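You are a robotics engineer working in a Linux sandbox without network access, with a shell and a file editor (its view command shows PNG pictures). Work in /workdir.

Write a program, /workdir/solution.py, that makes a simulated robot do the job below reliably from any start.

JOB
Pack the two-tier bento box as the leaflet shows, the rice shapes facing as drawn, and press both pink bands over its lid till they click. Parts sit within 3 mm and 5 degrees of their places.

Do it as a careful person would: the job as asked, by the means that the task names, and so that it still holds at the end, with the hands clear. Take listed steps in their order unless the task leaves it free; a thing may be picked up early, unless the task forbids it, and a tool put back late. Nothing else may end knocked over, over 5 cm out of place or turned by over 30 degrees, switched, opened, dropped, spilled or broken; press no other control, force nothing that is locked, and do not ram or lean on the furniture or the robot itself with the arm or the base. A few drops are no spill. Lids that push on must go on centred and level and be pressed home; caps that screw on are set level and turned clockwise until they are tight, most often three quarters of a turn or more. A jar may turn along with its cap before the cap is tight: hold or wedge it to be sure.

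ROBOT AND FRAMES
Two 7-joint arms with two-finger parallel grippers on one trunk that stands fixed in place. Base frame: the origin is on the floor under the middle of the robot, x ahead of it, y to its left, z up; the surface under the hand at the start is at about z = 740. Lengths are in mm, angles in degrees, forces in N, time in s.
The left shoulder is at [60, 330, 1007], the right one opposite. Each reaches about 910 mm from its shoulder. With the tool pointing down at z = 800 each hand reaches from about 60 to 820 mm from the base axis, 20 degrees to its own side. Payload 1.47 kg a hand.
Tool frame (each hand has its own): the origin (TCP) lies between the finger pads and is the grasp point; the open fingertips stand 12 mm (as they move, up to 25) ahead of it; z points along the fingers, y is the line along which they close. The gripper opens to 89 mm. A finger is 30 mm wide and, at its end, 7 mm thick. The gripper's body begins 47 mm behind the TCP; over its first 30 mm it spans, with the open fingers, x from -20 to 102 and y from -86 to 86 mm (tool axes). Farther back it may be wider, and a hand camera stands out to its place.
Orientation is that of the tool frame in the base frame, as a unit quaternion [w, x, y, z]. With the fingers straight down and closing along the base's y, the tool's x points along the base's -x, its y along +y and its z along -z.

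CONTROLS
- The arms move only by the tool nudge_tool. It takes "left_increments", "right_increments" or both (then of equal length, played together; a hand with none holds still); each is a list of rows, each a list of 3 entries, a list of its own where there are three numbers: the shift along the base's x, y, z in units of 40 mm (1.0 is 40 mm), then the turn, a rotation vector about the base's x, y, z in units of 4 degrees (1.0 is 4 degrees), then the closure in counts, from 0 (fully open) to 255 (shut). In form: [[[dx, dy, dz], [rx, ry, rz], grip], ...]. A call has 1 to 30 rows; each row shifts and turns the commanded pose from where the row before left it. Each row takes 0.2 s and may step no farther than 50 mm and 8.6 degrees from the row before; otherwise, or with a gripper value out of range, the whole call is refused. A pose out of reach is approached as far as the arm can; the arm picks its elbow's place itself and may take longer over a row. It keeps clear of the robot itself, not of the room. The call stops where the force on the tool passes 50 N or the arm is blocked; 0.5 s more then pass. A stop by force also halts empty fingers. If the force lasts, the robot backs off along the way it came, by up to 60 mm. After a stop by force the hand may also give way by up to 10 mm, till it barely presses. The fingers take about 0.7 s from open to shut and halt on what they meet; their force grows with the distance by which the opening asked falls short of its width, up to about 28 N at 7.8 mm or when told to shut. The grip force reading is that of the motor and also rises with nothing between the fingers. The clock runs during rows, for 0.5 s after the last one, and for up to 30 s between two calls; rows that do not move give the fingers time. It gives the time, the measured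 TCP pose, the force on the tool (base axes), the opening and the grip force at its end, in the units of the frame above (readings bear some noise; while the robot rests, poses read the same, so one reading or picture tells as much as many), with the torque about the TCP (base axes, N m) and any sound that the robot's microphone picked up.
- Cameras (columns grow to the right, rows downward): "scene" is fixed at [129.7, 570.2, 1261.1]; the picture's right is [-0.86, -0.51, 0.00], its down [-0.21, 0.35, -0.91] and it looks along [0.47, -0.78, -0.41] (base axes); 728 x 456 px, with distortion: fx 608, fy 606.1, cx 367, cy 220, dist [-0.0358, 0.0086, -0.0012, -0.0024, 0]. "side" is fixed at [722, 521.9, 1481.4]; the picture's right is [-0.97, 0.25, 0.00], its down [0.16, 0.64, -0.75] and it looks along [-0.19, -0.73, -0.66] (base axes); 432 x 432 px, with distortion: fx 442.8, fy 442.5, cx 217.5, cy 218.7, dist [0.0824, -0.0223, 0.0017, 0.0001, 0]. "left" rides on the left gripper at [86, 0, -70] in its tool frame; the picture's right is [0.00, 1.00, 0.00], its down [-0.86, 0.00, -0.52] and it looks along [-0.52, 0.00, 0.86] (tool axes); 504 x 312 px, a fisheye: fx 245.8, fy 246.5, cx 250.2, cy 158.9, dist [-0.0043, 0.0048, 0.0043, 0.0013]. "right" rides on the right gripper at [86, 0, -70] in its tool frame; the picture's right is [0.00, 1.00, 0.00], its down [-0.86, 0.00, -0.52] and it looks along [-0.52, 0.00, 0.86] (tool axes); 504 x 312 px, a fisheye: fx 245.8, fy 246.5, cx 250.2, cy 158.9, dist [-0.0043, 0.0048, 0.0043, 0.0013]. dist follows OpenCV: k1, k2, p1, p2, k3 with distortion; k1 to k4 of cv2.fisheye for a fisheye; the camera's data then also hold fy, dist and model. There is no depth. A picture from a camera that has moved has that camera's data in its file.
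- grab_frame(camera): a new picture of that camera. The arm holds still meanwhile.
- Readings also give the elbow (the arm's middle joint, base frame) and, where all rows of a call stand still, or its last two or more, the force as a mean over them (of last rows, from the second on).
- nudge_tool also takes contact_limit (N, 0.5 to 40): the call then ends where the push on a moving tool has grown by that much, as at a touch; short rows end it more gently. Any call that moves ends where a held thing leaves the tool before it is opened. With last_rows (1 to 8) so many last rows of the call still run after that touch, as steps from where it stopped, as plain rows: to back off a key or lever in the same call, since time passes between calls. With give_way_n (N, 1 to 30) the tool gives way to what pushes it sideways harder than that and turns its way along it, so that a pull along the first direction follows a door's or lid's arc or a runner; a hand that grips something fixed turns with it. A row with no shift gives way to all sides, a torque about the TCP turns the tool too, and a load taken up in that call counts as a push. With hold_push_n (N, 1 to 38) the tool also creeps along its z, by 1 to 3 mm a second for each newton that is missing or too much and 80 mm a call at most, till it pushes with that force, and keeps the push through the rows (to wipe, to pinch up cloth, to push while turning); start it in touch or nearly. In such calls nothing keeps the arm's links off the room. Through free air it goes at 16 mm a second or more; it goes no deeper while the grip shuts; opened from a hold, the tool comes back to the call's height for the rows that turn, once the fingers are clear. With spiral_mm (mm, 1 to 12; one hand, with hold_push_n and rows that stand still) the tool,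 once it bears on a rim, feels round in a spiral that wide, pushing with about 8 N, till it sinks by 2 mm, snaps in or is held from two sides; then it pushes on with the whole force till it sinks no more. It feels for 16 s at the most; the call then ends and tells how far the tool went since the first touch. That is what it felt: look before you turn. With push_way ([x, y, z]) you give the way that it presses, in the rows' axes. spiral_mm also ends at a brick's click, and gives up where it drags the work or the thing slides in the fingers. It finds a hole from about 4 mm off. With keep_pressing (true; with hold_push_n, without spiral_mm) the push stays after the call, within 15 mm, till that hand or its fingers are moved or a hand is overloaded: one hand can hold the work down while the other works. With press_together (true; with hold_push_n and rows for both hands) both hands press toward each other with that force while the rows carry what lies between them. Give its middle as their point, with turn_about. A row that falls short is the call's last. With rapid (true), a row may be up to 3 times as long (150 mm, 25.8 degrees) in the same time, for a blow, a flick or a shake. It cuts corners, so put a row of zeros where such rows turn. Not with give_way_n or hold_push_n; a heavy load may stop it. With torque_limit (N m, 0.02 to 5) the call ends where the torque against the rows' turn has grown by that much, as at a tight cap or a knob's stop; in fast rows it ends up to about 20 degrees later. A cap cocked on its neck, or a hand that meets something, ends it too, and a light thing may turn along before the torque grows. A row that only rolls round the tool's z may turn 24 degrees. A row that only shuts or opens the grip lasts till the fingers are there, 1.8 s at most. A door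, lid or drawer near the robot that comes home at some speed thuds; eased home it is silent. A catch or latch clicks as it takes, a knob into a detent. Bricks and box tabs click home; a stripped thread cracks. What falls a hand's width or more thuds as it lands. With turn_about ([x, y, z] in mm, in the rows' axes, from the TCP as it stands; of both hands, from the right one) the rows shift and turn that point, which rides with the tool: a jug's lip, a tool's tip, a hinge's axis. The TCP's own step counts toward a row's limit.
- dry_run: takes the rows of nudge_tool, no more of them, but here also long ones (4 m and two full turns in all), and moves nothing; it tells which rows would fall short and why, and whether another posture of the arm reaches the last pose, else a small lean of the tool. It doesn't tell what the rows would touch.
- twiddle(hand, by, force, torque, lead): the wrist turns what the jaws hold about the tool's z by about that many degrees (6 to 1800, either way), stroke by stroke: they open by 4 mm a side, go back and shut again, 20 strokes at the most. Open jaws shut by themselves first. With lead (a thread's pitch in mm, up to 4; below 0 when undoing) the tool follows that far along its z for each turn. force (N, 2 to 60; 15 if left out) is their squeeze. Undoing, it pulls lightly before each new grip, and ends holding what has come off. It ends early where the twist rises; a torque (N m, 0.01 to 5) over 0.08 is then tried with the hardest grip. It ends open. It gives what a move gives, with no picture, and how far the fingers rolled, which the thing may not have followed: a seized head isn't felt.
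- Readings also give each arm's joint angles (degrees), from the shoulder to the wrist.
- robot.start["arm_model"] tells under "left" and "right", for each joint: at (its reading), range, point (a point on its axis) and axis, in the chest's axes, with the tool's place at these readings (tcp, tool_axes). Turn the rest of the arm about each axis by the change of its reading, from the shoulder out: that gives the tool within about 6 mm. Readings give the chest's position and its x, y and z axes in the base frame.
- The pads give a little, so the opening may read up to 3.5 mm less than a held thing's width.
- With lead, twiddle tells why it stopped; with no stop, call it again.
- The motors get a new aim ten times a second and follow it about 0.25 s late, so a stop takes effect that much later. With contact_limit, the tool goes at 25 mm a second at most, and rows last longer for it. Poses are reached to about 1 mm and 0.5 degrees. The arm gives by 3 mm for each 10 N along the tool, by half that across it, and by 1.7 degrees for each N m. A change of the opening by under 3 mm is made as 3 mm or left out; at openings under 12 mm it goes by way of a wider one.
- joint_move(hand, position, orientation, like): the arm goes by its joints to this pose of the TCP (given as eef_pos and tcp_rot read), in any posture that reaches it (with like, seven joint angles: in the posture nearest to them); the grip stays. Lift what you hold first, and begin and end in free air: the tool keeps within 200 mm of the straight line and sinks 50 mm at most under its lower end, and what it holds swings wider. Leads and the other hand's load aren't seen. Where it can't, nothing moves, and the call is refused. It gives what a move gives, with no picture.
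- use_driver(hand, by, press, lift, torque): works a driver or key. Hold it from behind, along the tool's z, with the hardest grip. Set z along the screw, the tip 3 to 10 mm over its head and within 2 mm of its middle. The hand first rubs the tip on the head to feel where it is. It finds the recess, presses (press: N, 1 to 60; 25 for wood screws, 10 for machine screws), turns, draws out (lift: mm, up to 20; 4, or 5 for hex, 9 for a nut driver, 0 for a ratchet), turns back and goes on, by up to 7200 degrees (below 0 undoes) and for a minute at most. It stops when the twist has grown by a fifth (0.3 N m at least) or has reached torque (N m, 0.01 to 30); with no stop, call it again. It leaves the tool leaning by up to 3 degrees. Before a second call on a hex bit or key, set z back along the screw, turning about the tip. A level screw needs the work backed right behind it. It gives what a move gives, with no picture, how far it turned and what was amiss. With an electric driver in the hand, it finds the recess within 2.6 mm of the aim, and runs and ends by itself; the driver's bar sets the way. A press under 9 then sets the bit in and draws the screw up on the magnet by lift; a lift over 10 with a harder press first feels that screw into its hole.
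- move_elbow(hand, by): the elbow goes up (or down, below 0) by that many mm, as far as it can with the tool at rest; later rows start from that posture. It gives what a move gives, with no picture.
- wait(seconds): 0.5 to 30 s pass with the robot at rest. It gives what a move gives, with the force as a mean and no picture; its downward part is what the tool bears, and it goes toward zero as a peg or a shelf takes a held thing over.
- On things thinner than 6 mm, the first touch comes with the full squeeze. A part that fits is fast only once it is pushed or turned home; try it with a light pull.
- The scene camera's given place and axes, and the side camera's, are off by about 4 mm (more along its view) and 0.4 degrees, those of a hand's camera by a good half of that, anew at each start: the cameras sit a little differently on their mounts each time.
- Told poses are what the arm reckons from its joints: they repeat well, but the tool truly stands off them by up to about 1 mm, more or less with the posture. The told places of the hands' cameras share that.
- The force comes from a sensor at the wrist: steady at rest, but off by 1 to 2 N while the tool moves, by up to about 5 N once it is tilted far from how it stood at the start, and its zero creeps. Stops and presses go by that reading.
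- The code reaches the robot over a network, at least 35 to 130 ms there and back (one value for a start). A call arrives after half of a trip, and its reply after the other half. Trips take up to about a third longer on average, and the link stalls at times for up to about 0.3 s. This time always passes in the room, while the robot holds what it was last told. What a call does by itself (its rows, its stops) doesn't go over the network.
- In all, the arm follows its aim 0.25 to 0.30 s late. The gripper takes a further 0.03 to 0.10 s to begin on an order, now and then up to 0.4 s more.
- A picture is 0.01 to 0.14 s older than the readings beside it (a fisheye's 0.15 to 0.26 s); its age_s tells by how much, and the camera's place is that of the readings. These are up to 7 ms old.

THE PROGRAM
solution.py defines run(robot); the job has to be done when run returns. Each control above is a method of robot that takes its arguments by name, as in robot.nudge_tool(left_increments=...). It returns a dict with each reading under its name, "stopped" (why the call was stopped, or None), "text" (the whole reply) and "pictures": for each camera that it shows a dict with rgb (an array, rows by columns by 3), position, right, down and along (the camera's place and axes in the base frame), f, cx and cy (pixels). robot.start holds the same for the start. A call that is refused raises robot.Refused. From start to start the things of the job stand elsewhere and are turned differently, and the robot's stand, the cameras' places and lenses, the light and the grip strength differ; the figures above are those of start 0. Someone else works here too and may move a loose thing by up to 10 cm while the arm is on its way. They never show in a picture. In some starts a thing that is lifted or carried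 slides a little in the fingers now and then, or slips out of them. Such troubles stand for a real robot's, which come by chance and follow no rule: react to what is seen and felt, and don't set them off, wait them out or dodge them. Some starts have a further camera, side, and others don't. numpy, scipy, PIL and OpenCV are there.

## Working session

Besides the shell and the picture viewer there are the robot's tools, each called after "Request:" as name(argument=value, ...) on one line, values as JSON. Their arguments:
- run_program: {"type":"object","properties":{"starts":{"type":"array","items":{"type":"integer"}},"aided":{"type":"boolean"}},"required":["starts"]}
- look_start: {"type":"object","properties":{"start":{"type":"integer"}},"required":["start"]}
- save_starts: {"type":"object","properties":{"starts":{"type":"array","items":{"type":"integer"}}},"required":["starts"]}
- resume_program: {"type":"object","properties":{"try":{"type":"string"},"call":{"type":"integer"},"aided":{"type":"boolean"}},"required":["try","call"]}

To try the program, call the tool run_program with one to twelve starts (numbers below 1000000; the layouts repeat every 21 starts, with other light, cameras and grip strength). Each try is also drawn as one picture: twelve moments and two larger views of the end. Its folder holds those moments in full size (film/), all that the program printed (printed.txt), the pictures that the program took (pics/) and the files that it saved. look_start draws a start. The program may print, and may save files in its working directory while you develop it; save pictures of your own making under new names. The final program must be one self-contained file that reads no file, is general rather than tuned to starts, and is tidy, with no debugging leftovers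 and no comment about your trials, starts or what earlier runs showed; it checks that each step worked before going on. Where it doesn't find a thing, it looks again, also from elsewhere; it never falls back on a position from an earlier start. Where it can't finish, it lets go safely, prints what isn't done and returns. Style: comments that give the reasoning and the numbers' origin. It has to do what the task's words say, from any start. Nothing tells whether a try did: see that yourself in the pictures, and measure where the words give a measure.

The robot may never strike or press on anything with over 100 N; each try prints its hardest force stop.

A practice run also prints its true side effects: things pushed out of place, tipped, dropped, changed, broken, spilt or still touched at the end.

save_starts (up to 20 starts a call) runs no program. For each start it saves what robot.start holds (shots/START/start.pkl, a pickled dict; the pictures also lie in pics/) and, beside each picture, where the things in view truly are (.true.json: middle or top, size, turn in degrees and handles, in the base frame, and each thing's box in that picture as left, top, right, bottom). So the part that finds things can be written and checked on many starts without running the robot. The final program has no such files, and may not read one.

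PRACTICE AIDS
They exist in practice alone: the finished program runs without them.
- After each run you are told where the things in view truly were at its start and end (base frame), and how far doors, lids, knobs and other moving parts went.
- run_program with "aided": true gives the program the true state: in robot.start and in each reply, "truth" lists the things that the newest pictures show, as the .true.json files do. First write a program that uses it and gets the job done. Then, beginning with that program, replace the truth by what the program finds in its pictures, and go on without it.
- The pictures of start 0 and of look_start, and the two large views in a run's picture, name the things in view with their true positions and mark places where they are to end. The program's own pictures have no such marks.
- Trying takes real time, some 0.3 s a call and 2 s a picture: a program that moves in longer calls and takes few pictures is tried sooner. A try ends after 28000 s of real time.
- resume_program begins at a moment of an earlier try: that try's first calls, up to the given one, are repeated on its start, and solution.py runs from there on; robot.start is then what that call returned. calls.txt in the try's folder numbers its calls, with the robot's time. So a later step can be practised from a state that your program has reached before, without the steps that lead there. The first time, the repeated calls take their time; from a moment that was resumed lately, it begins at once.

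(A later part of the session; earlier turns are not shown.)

View /workdir/v/a.png

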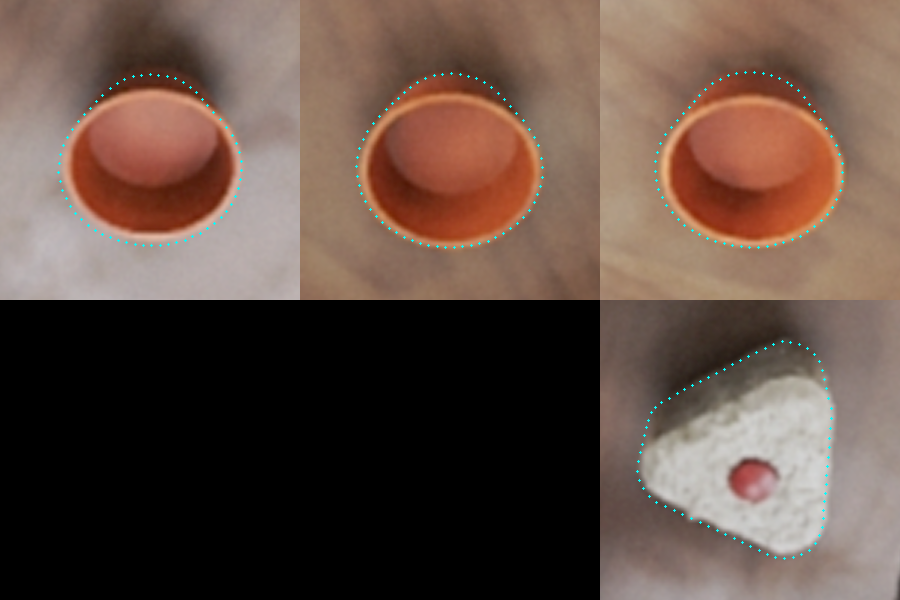

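```bash
cd /workdir && wc -l src/*.py && cat src/a_base.py src/b_shapes.py
```

```text
   93 src/a_base.py
  157 src/b_shapes.py
  304 src/c_camera.py
  246 src/d_world.py
  268 src/e_arm.py
  174 src/f_grasps.py
  393 src/g_job.py
   74 src/z_dev.py
 1709 total
"""Packs the two-tier bento box as its leaflet shows.

The hand cameras survey the table and every part is fitted to its outline in the pictures. The
box is carried to a clear place that both arms reach. Each part is then fetched with a grasp that
is planned round its neighbours, set down on the way where it has to be gripped otherwise, put in
its place, measured there and corrected if need be. Lengths are in mm, angles in degrees, forces
in N; a pose is a 4 x 4 matrix in the base frame unless its name says otherwise.
"""
import itertools
from collections import namedtuple
from contextlib import contextmanager
from functools import lru_cache

import cv2
import numpy as np
from scipy import ndimage
from scipy.optimize import least_squares
from scipy.sparse.csgraph import dijkstra
from scipy.spatial import ConvexHull, cKDTree
from scipy.spatial.transform import Rotation

TABLE = 740.0
UP = np.array([0.0, 0.0, 1.0])


class Setback(Exception):
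    """A step did not work out; the job looks again and has another go."""


# ---------------------------------------------------------------------------------------- poses

def shift(x=0.0, y=0.0, z=0.0):
    pose = np.eye(4)
    pose[:3, 3] = x, y, z
    return pose


def turn(x=0.0, y=0.0, z=0.0):
    """The pose of a rotation vector."""
    pose = np.eye(4)
    pose[:3, :3] = cv2.Rodrigues(np.radians([x, y, z], dtype=float))[0]
    return pose


def inverse(pose):
    return np.linalg.inv(pose)


def carry(pose, points):
    return points @ pose[:3, :3].T + pose[:3, 3]


def unit(vectors):
    return vectors / np.maximum(np.linalg.norm(vectors, axis=-1, keepdims=True), 1e-9)


def rotation_between(a, b):
    """The rotation vector, in base axes, that turns pose a into pose b."""
    return Rotation.from_matrix(b[:3, :3] @ a[:3, :3].T).as_rotvec(degrees=True)


def angle_between(a, b):
    return np.degrees(np.arccos(np.clip(unit(a) @ unit(b), -1, 1)))


def distance(a, b):
    return np.linalg.norm(a[:3, 3] - b[:3, 3])


def yaw_of(pose):
    return np.degrees(np.arctan2(pose[1, 0] - pose[0, 1], pose[0, 0] + pose[1, 1]))


def tilt_of(pose):
    return angle_between(pose[:3, 2], UP)


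def wrap(angle, period=360):
    return (angle + period / 2) % period - period / 2


def about(point, rotation):
    """The motion that turns about a point."""
    return shift(*point) @ rotation @ shift(*-np.asarray(point))


def ramp(value, zero, one):
    return np.clip((value - zero) / (one - zero), 0, 1)


# Fingers straight down, closing along y.
DOWN = turn(y=180)


# --------------------------------------------------------------------------------------- shapes
# Each part is a few convex pieces, with its origin in the middle of its foot. The sizes were
# measured on the parts with the hand cameras and the jaws.

def prism(circles, levels):
    """Corners of the hull of circles (x, y, radius), at levels (z, how far drawn in)."""
    angles = np.radians(np.arange(0, 360, 11.25))
    points = np.array([(x + max(r - inset, 0) * np.cos(a), y + max(r - inset, 0) * np.sin(a), z)
                       for x, y, r in circles for z, inset in levels for a in angles])
    flat = len(levels) == 1
    return points[ConvexHull(points[:, :2] if flat else points).vertices]


def slab(half_x, half_y, heights, round_by=0.0, x=0.0, y=0.0):
    corners = [(x + i * (half_x - round_by), y + j * (half_y - round_by), round_by)
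               for i in (-1, 1) for j in (-1, 1)]
    return prism(corners, [(z, 0) for z in heights])


def lathe(profile):
    """A body of revolution from its (radius, z) pairs."""
    return prism([(0, 0, 50)], [(z, 50 - r) for r, z in profile])


def ball(radius, middle):
    """A ball whose middle stands so high over its flat foot."""
    rise = np.linspace(np.arcsin(-middle / radius), np.pi / 2, 14)
    return lathe(zip(radius * np.cos(rise), middle + radius * np.sin(rise)))


def walls(foot, rim):
    """Floor and 4 mm walls of the box or the tier."""
    return ([slab(87, 48, (foot, foot + 4))]
            + [slab(2, 48, (foot, rim), x=85 * s) for s in (-1, 1)]
            + [slab(87, 2, (foot, rim), y=46 * s) for s in (-1, 1)])


def skin(corners, step):
    """Points about a step apart all over a convex piece."""
    points = [corners]
    for triangle in corners[ConvexHull(corners).simplices]:
        n = int(np.ptp(triangle, axis=0).max() * 1.5 / step) + 1
        i, j = np.triu_indices(n + 1)
        points.append(np.stack([i, j - i, n - j], 1) / n @ triangle)
    points = np.vstack(points)
    return points[np.unique(np.round(points / step), axis=0, return_index=True)[1]]


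class Shape:
    """looks: (colour, piece) pairs whose outlines show in a picture. solids: what is in the way.
    section: the height at which the part is searched for. repeat: the turn after which it looks
    the same, 0 if it is round. sides: the turns that lay it on each side that it may fall on."""

    def __init__(self, looks, section, repeat, solids=None, sides=(), step=2.0):
        self.looks, self.section, self.repeat, self.sides = looks, section, repeat, sides
        self.solids = solids or [piece for _, piece in looks]
        self.bounds = np.array([(piece.min(0), piece.max(0)) for piece in self.solids])
        self.corners = np.vstack(self.solids)
        self.skin = np.vstack([skin(piece, step) for piece in self.solids])
        self.height = self.corners[:, 2].max()
        self.middle = np.array([0, 0, self.height / 2])
        self.radius = np.linalg.norm(self.corners[:, :2], axis=1).max()
        self.symmetries = [turn(z=yaw) for yaw in range(0, 360, repeat or 15)]


RICE_LEVELS = [(0, 2.5), (1, .7), (3, 0), (23, 0), (25.2, .8), (26.2, 2.5)]
# The leaflet leans back by 30 degrees, and others stand in line with it. The origin is its
# lower right corner.
LEAFLETS = np.array([(x, y, z) for y in (0, 900) for x, z in ((0, 0), (150, 260), (170, 0))], float)

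LYING = turn(x=90)

SHAPES = {
    'leaflets': Shape([], 0, 360, [LEAFLETS], step=7),
    'tray': Shape([('slate', slab(160, 87, (0, 9), 14))], 9, 180, step=4),
    'box': Shape([('red', slab(83.2, 45, (44,), 3))], 44, 180,
                 walls(0, 45) + [slab(11, 54, (1, 8), x=55 * s) for s in (-1, 1)]),
    'tier': Shape([('red', slab(83.2, 45, (50,), 3))], 50, 180, walls(6, 51) + [slab(82, 43, (0, 6))]),
    'lid': Shape([('red', slab(24, 7, (14, 39), 1.5)), ('black', slab(87, 48, (6, 14), 5))], 30, 180,
                 [slab(24, 7, (14, 39)), slab(87, 48, (0, 15))]),
    'band': Shape([('pink', slab(11, 53, (92, 100)))]
                  + [('pink', slab(11, 2, (0, 92), y=51 * s)) for s in (-1, 1)], 96, 180),
    'divider': Shape([('green', slab(2, 43.5, (0, 33)))], 28, 180),
    'rack': Shape([], 0, 180, [slab(85, 32, (0, 8)), slab(85, 32, (8, 20))]),
    # Two lobes and a tip; the tip points along -y.
    'heart': Shape([('rose', prism([(10.3 * s, 8.3, 12), (0, -15.7, 4.7)], RICE_LEVELS)) for s in (-1, 1)],
                   16, 360, sides=[LYING @ turn(z=roll) for roll in (-50.6, 50.6, 180)]),
    # The origin is under its red dot, and one corner points along +y.
    'triangle': Shape([('white', prism([(-14.2, -8.2, 8.5), (14.2, -8.2, 8.5), (0, 16.4, 8.5)], RICE_LEVELS)),
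                       ('red', lathe([(5, 26), (5, 26.4)]))], 16, 120, sides=[LYING]),
    'cup': Shape([('orange', lathe([(14.7, 0), (20.2, 20)]))], 15, 0, sides=[turn(x=75)]),
    'roll': Shape([('yellow', lathe([(16.5, 0), (17.6, 1.2), (17.6, 24.6), (16.5, 25.8)]))], 16, 0, sides=[LYING]),
    'pot': Shape([('blue', lathe([(14.7, 18), (14.7, 27), (13.7, 28)])), ('sauce', lathe([(12, 0), (12, 18)]))],
                 22, 0, sides=[turn(x=82)]),
    'fish cake': Shape([('white', lathe([(16, 0), (16.9, 1), (16.9, 19), (16, 20)]))], 15, 0, sides=[LYING]),
    'tomato': Shape([('tomato', ball(12.9, 12))], 13, 0),
    'meatball': Shape([('brown', ball(13.2, 12.3))], 13, 0),
}
BALLS = ('tomato', 'meatball')
FOOD = ('roll', 'cup', 'pot', 'heart', 'triangle', 'fish cake') + BALLS


class Thing:
    def __init__(self, kind, pose):
        self.kind, self.shape, self.pose = kind, SHAPES[kind], pose
        self.score = 0.0
        # Pictures taken since it last moved.
        self.pictures = []
        # The carries that were begun on it where it stands.
        self.tried = []
        # Whether it was found in the same place twice running.
        self.steady = False
        # Parts that sit in it without play, and so help to measure it.
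        self.riders = []
        self.skinned = None, None

    @property
    def skin(self):
        """Points all over it, and their lowest and highest coordinates."""
        if self.skinned[0] is not self.pose:
            points = carry(self.pose, self.shape.skin)
            self.skinned = self.pose, (points, points.min(0), points.max(0))
        return self.skinned[1]

    @property
    def middle(self):
        return carry(self.pose, self.shape.middle)


# ---------------------------------------------------------------------------------- the gripper

def tip_ahead(opening):
    """How far the fingertips stand ahead of the TCP: the fingers swing on 55 mm links."""
    return np.sqrt(55 ** 2 - (opening / 2 - 8.93) ** 2) - 29.94


@lru_cache(maxsize=None)
def hand_boxes(opening):
    """Low and high corners of boxes round the gripper, in the tool frame, as the other hand's
    camera shows it. The first eight are the fingers and their links."""
    pad, tip = opening / 2, tip_ahead(opening)
    finger = [((-15.5, pad, tip - 40), (15.5, pad + 7, tip)),
              ((-8, pad, tip - 42), (8, pad + 13.2, tip - 7.5)),
              ((-15, pad, tip - 64), (15, pad + 17, tip - 40)),
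              ((-8, pad, -90), (8, 55 + .36 * opening, tip - 50))]
    mirrored = [((x0, -y1, z0), (x1, -y0, z1)) for (x0, y0, z0), (x1, y1, z1) in finger]
    body = [((-25, -53, -100), (31, 53, -47)), ((-38, -55, -180), (38, 55, -100)),
            ((-40, -40, -303), (40, 40, -180)), ((-57, -17, -123), (-30, 17, -80))]
    camera = [((73, -15, -101), (112, 15, -63)), ((30, -6, -128), (85, 6, -85))]
    return np.array(finger + mirrored + body + camera)


def box_corners(boxes):
    pick = np.array(list(itertools.product((0, 1), repeat=3)))
    return boxes[:, pick, np.arange(3)]
```

```bash
cd /workdir && cat src/c_camera.py
```

```text
# ------------------------------------------------------------------------------------- pictures

# Colours after white balance, as angle and length of (log R/G, log B/G) and as brightness:
# (hue, its spread, least and most length, least and most brightness), read off the parts.
COLOURS = {
    'red': (-3, 11, .40, 9, 20, 999),
    'tomato': (-8, 9, .60, 9, 50, 999),
    'orange': (-27, 14, .58, 9, 30, 999),
    'brown': (-22, 14, .22, 1.1, 10, 999),
    'yellow': (-78, 18, .55, 9, 40, 999),
    'green': (-128, 32, .25, 9, 15, 999),
    'blue': (122, 30, .50, 9, 30, 999),
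    'slate': (130, 40, .08, .50, 25, 200),
    'pink': (19, 15, .17, 9, 50, 999),
    'rose': (12, 13, .17, .9, 40, 999),
    'white': (0, 999, -1, .24, 80, 999),
    'black': (0, 999, -1, .20, -99, 85),
    'sauce': (0, 999, -1, 9, -99, 36),
}
# The camera's nominal place on the gripper; the columns are the picture's right, down and along.
MOUNT = shift(86, 0, -70) @ turn(y=-31.16) @ turn(z=90)
# Edges of one open finger that show against anything (tool frame), and how many points on each.
FINGER_EDGES = [((-10.99, 44.83, 11.74), (9.01, 44.74, 11.63), 20),
                ((-13.92, 44.43, 7.01), (-13.43, 44.20, -17.97), 24),
                ((16.35, 51.18, 9.12), (16.87, 50.85, 1.16), 10),
                ((10.75, 56.38, -7.17), (11.45, 55.89, -19.17), 14),
                ((15.08, 50.00, 11.35), (15.04, 47.80, 11.36), 5)]


def fisheye(lens, points):
    """Pixels of points in the camera's own frame."""
    across = np.maximum(np.hypot(points[..., 0], points[..., 1]), 1e-9)
    angle = np.arctan2(across, points[..., 2])
    square, k = angle * angle, lens['dist']
    scale = angle * (1 + square * (k[0] + square * (k[1] + square * (k[2] + square * k[3])))) / across
    return np.stack([lens['f'] * scale * points[..., 0] + lens['cx'],
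                     lens['fy'] * scale * points[..., 1] + lens['cy']], -1)


def sample(image, pixels):
    pixels = pixels.astype(np.float32)
    return cv2.remap(image, pixels[..., 0], pixels[..., 1], cv2.INTER_LINEAR)


def peak(rows, index):
    """Where the parabola through each row's entry and its two neighbours peaks."""
    index = np.clip(index, 1, rows.shape[1] - 2)
    a, b, c = (rows[np.arange(len(rows)), index + i] for i in (-1, 0, 1))
    return index + np.clip((a - c) / (2 * np.minimum(a - 2 * b + c, -1e-6)), -1, 1)


def find_mount(frames):
    """The camera's true place on the gripper, from where the open fingers show. In the mean of
    many frames the room blurs away and the dark fingers stay sharp."""
    grey = np.mean([frame['rgb'].mean(2) for frame in frames], 0)
    edges = [(np.linspace(a, b, n) * (1, s, 1), s) for s in (-1, 1) for a, b, n in FINGER_EDGES]
    points = np.vstack([p for p, _ in edges])
    along = np.vstack([np.gradient(p, axis=0) for p, _ in edges])
    middles = np.vstack([np.tile((5, 47 * s, -5), (len(p), 1)) for p, s in edges])

    def mount(error):
        return MOUNT @ shift(*error[:3]) @ turn(*-error[3:])

    def pixels(error, which=points):
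        return fisheye(frames[0], carry(inverse(mount(error)), which))

    error = np.zeros(6)
    for reach in (14, 6, 3, 2):
        at = pixels(error)
        normal = unit(pixels(error, points + along) - at)[:, ::-1] * (-1, 1)
        normal *= np.sign(((at - pixels(error, middles)) * normal).sum(1))[:, None]
        steps = np.arange(-reach - 1, reach + 1.1, .25)
        line = at[:, None] + normal[:, None] * steps[:, None]
        profile = ndimage.map_coordinates(grey, [line[..., 1], line[..., 0]])
        rise = profile[:, 6:] - profile[:, :-6]
        seen = at + normal * (steps[3] + .25 * peak(rise, rise.argmax(1)))[:, None]
        # Mounts are off by about 2.5 mm and 0.25 degrees; edges are good to 0.6 px.
        error = least_squares(lambda e: np.r_[((pixels(e) - seen) * normal).sum(1),
                                              .6 * e[:3] / 2.5, .6 * e[3:] / .25],
                              error, loss='soft_l1', f_scale=.5).x
    return mount(error)


def find_white(frames):
    """Gains that make paper and plaster neutral. They are the pale things that stand behind the
    parts; glare on the wood would mislead."""
    behind = np.mgrid[900:1400:15, -700:600:15, TABLE:TABLE + 1].reshape(3, -1).T
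    pale = []
    for frame in frames:
        pixels = fisheye(frame, carry(inverse(frame['tool'] @ MOUNT), behind))
        inside = (np.abs(pixels - (250, 100)) < (215, 92)).all(1)
        pale.append(frame['rgb'][tuple(pixels[inside, ::-1].astype(int).T)] + 1.0)
    pale = np.vstack(pale)
    pale = pale[(pale.min(1) > .7 * pale.max(1)) & (pale.max(1) < 250) & (pale.min(1) > 100)]
    return np.median(pale.mean(1, keepdims=True) / pale, 0) if len(pale) > 30 else np.ones(3)


class View:
    """What a hand's camera has before it, with the tool at a pose and the jaws at an opening."""

    def __init__(self, lens, tool, opening, mount):
        self.lens, self.tool = lens, tool
        self.eye, self.to_camera = (tool @ mount)[:3, 3], inverse(tool @ mount)
        # The lens lights a circle of 265 px; the fingers and the gripper's body hide the rest.
        self.clear = np.zeros(lens['rgb'].shape[:2], np.uint8)
        cv2.circle(self.clear, (round(lens['cx']), round(lens['cy'])), 255, 1, -1)
        self.clear[:2] = self.clear[292:] = self.clear[:, :3] = self.clear[:, -3:] = 0
        for box in box_corners(hand_boxes(round(opening))[:8]):
            self.paint(self.clear, carry(tool, box), 0, 2)

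    def pixels(self, points):
        return fisheye(self.lens, carry(self.to_camera, points))

    def outline(self, corners, step):
        """Points a step apart on a convex piece's outline, with their outward normals."""
        rays = corners - self.eye
        ahead = unit(unit(rays).mean(0))
        right = unit(np.cross(ahead, (.31, .89, .33)))
        flat = rays @ np.array([right, np.cross(ahead, right)]).T / np.maximum(rays @ ahead, 1)[:, None]
        loop = corners[cv2.convexHull(flat.astype(np.float32), returnPoints=False)[:, 0]]
        sides = np.roll(loop, -1, 0) - loop
        # Lengths as they show: a side that runs along the ray gets no points.
        lengths = np.linalg.norm(np.cross(sides, unit(loop - self.eye)), axis=1) + 1e-9
        ends = np.cumsum(lengths)
        at = np.arange(min(step, ends[-1]) / 2, ends[-1], step)
        side = np.searchsorted(ends, at)
        points = loop[side] + sides[side] * (1 - (ends[side] - at) / lengths[side])[:, None]
        return points, unit(np.cross(sides[side], points - self.eye))

    def paint(self, mask, corners, value, grow):
        points, _ = self.outline(corners, 3)
        if carry(self.to_camera, points)[:, 2].max() > 0:
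            polygon = [np.round(self.pixels(points)).astype(np.int32)]
            cv2.fillPoly(mask, polygon, value)
            cv2.polylines(mask, polygon, True, value, 2 * grow)

    def shows(self, points):
        pixels = np.round(self.pixels(points)).astype(int)
        rows, columns = self.clear.shape
        return self.clear[np.clip(pixels[..., 1], 0, rows - 1), np.clip(pixels[..., 0], 0, columns - 1)] > 0


class Picture(View):
    """A hand camera's frame, to which the tool's pose and opening of that moment were added."""

    def __init__(self, frame, mount, white):
        super().__init__(frame, frame['tool'], frame['opening'], mount)
        self.rgb = (frame['rgb'] * white).astype(np.float32)
        smooth = cv2.GaussianBlur(self.rgb, (0, 0), .7)
        logs = np.log(smooth + 8)
        a, b = logs[..., 0] - logs[..., 1], logs[..., 2] - logs[..., 1]
        self.hue, self.vivid, self.bright = np.degrees(np.arctan2(b, a)), np.hypot(a, b), smooth.max(2)
        self.shares = {}

    def share(self, colour):
        """How much each pixel is of that colour, 0 to 1."""
        if colour not in self.shares:
            hue, spread, dull, vivid, dark, bright = COLOURS[colour]
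            share = ramp(np.abs(wrap(self.hue - hue)), 1.3 * spread, .7 * spread)
            share *= ramp(self.vivid, dull - .05, dull + .05) * ramp(self.vivid, vivid + .05, vivid - .05)
            share *= ramp(self.bright, dark - 12, dark + 12) * ramp(self.bright, bright + 12, bright - 12)
            if colour == 'brown':
                # Wood in shadow is as brown as the meatball, but neither speckled nor glossy.
                grey = np.log(self.rgb.sum(2) + 24)
                speckle = np.abs(cv2.GaussianBlur(grey, (0, 0), 1) - cv2.GaussianBlur(grey, (0, 0), 2.5))
                speckle = cv2.GaussianBlur(np.minimum(speckle, .08), (0, 0), 1.5)
                share = cv2.GaussianBlur(share, (0, 0), 1.5) * ramp(speckle, .005, .04)
            if colour == 'white':
                # Glare makes the wood and the tray pale too, but seldom quite as pale.
                share *= ramp(self.vivid, .35, .07) * (1 - self.share('slate') * ramp(self.bright, 175, 145))
            self.shares[colour] = share.astype(np.float32)
        return self.shares[colour]


def hidden(points, eye, things, grow=.5):
    """Which points have one of the things between them and the eye."""
    result = np.zeros(len(points), bool)
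    for thing in things:
        to_thing = inverse(thing.pose)
        start = carry(to_thing, points)[:, None]
        way = carry(to_thing, eye) - start
        way = np.where(np.abs(way) < 1e-6, 1e-6, way)
        low = (thing.shape.bounds[:, 0] - grow - start) / way
        high = (thing.shape.bounds[:, 1] + grow - start) / way
        enter, leave = np.minimum(low, high).max(2), np.maximum(low, high).min(2)
        result |= ((np.maximum(enter, .01) < leave) & (enter < 1)).any(1)
    return result


# ------------------------------------------------------------------------------------- fitting

# How far a fit may stray from its start: x, y, z, then the turns about them.
STANDING = np.array([30, 30, .02, .02, .02, 60])
ROUGH = np.array([30, 30, 2, .02, .02, 60])
FREE = np.array([30, 30, 10, 25, 25, 60])
# Between the pads a thing slides as its weight pulls it.
IN_HAND = np.array([.3, .3, 8, .1, .1, .1])
NEARLY_STANDING = np.array([30, 30, .7, .02, .02, 60])
# Brightness counts half as much as colour, since shadows and glare make edges too.
EDGE_WEIGHTS = (np.eye(3) - .5 / 3).astype(np.float32)


def visible_outline(thing, pose, picture, others):
    """For each colour the points of a thing's outline that a picture shows, with normals."""
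    for rider in thing.riders:
        yield from visible_outline(rider, pose @ inverse(thing.pose) @ rider.pose, picture, others)
    others = [other for other in others if other is not thing]
    pieces = [(colour, carry(pose, piece)) for colour, piece in thing.shape.looks]
    step = np.clip(thing.shape.radius / 12, 2, 8)
    outlines = [picture.outline(piece, step) for _, piece in pieces]
    for i, ((colour, _), (points, normals)) in enumerate(zip(pieces, outlines)):
        keep = picture.shows(points + 2 * normals) & picture.shows(points)
        if not keep.any():
            continue
        keep &= ~hidden(points, picture.eye, others)
        probes = picture.pixels(points + normals)
        for j, (loop, _) in enumerate(outlines):
            # A piece that stands on another colour keeps its outline there.
            if j != i and (pieces[j][0] == colour or j < i):
                polygon = picture.pixels(loop).astype(np.float32)
                keep &= [cv2.pointPolygonTest(polygon, tuple(p), False) < 0 for p in probes.tolist()]
        if keep.any():
            yield colour, points[keep], normals[keep]


def find_edges(picture, colour, points, normals, reach):
    """Looks across an outline, up to reach px, for the step from a colour to anything else.
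    Returns the offsets in px, px per mm, how well each step fits, and the colour's step at the
    outline itself, both 0 to 1."""
    at = picture.pixels(points)
    across = picture.pixels(points + normals) - at
    scale = np.linalg.norm(across, axis=1)
    steps = np.arange(-reach - 3, reach + 3.1, .5)
    line = at[:, None] + unit(across)[:, None] * steps[:, None]
    rise = ndimage.gaussian_filter1d(sample(picture.rgb, line), 1.4, axis=1, order=1)
    # Highlights on the black rims outshine the lining's edge, so there only a fall in red counts.
    rise = np.maximum(rise @ (-1, .5, .5), 0) if colour == 'red' else np.linalg.norm(rise @ EDGE_WEIGHTS, axis=2)
    rise = 2 * rise[:, 6:-6]
    share = ndimage.uniform_filter1d(sample(picture.share(colour), line), 5, axis=1)
    inside, outside = share[:, 2:-10], share[:, 10:-2]
    contrast = .15 + .25 * inside + .6 * np.maximum(inside - outside, 0)
    steps = steps[6:-6]
    crest = rise >= ndimage.maximum_filter1d(rise, 3, axis=1)
    crest[:, [0, -1]] = False
    merit = crest * np.sqrt(rise) * contrast * np.exp(-.5 * (steps / reach) ** 2)
    best, rows = merit.argmax(1), np.arange(len(at))
    quality = crest[rows, best] * ramp(rise[rows, best], 1, 9) * contrast[rows, best]
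    return steps[0] + .5 * peak(rise, best), scale, quality, (inside - outside)[:, len(steps) // 2]


class Fit:
    """edges: the share of the outline that lies on an edge. contrast: how much more of the
    thing's colour shows just inside the outline than just outside. points: how many were seen."""

    def __init__(self, pose, edges=0.0, contrast=0.0, points=0):
        self.pose, self.edges, self.contrast, self.points = pose, edges, contrast, points
        self.merit = max(contrast, 0) * edges ** .5


def fit(thing, start, pictures, others, freedom, reaches=(6, 4, 2.5, 2, 2), anchor=None):
    """Moves a pose until the thing's outlines lie on edges. The arm's told pose errs by about
    0.5 mm and 0.3 degrees, so the thing may show a little aside in each picture. It may not in
    the anchor picture: the pose then holds for the tool as it stood for that one."""
    others = [o for o in others if o.kind not in ('leaflets', 'tray') and distance(o.pose, start) < o.shape.radius + 220]
    slack = [.01 if p is anchor else .5 + .005 * np.linalg.norm(p.eye - start[:3, 3]) for p in pictures]
    prior = np.diag(np.r_[freedom, np.repeat(slack, 3)] ** -2.0)
    pose, moved = start, np.zeros(len(prior))
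    for reach in reaches:
        middle, rows = carry(pose, thing.shape.middle), []
        for i, picture in enumerate(pictures):
            aside = slice(6 + 3 * i, 9 + 3 * i)
            for colour, points, normals in visible_outline(thing, shift(*moved[aside]) @ pose, picture, others):
                offset, scale, quality, contrast = find_edges(picture, colour, points, normals, reach)
                slope = np.zeros((len(points), len(moved)))
                slope[:, :3] = slope[:, aside] = normals
                slope[:, 3:6] = np.radians(np.cross(points - middle, normals))
                rows.append(np.c_[offset, quality, contrast, scale, slope * scale[:, None]])
        if not rows:
            return Fit(pose)
        rows = np.vstack(rows)
        (offset, quality, contrast, scale), slope, step = rows.T[:4], rows[:, 4:], np.zeros(len(moved))
        for spread in np.array([1, .6, .35, .25]) * reach:
            # Neighbouring points share their errors, so each counts as good to 2 px only.
            weight = quality / (1 + ((offset - slope @ step) / spread) ** 2) / 4
            step = np.linalg.solve(slope.T * weight @ slope + prior, slope.T * weight @ offset - prior @ moved)
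        moved += step
        pose = shift(*step[:3]) @ about(middle, turn(*step[3:6])) @ pose
    if not thing.shape.repeat:
        pose = pose @ turn(z=-yaw_of(inverse(start) @ pose))
    on_edge = quality * np.exp(-.5 * ((offset - slope @ step) / np.maximum(.7, .5 * scale)) ** 2)
    return Fit(pose, on_edge.mean(), contrast.sum() / (len(rows) + 10), len(rows))


def uncertainty(thing, view, others):
    """By how many mm a fit of a standing thing may err in a view. Points are good to 1.5 px each,
    but the thing's height and all its edges may also be off together, by 0.7 mm."""
    known = np.diag(np.array([4, 4, .7, 4, .7]) ** -2.0)
    for _, points, normals in visible_outline(thing, thing.pose, view, others):
        lever = np.cross(points - thing.middle, normals)[:, 2] / 70
        scale = view.lens['f'] / np.linalg.norm(points - view.eye, axis=1) / 1.5
        rows = np.c_[normals, lever, np.ones(len(points))] * scale[:, None]
        known = known + rows.T @ rows
    return np.sqrt(np.diag(inverse(known))[[0, 1, 3]].sum())
```

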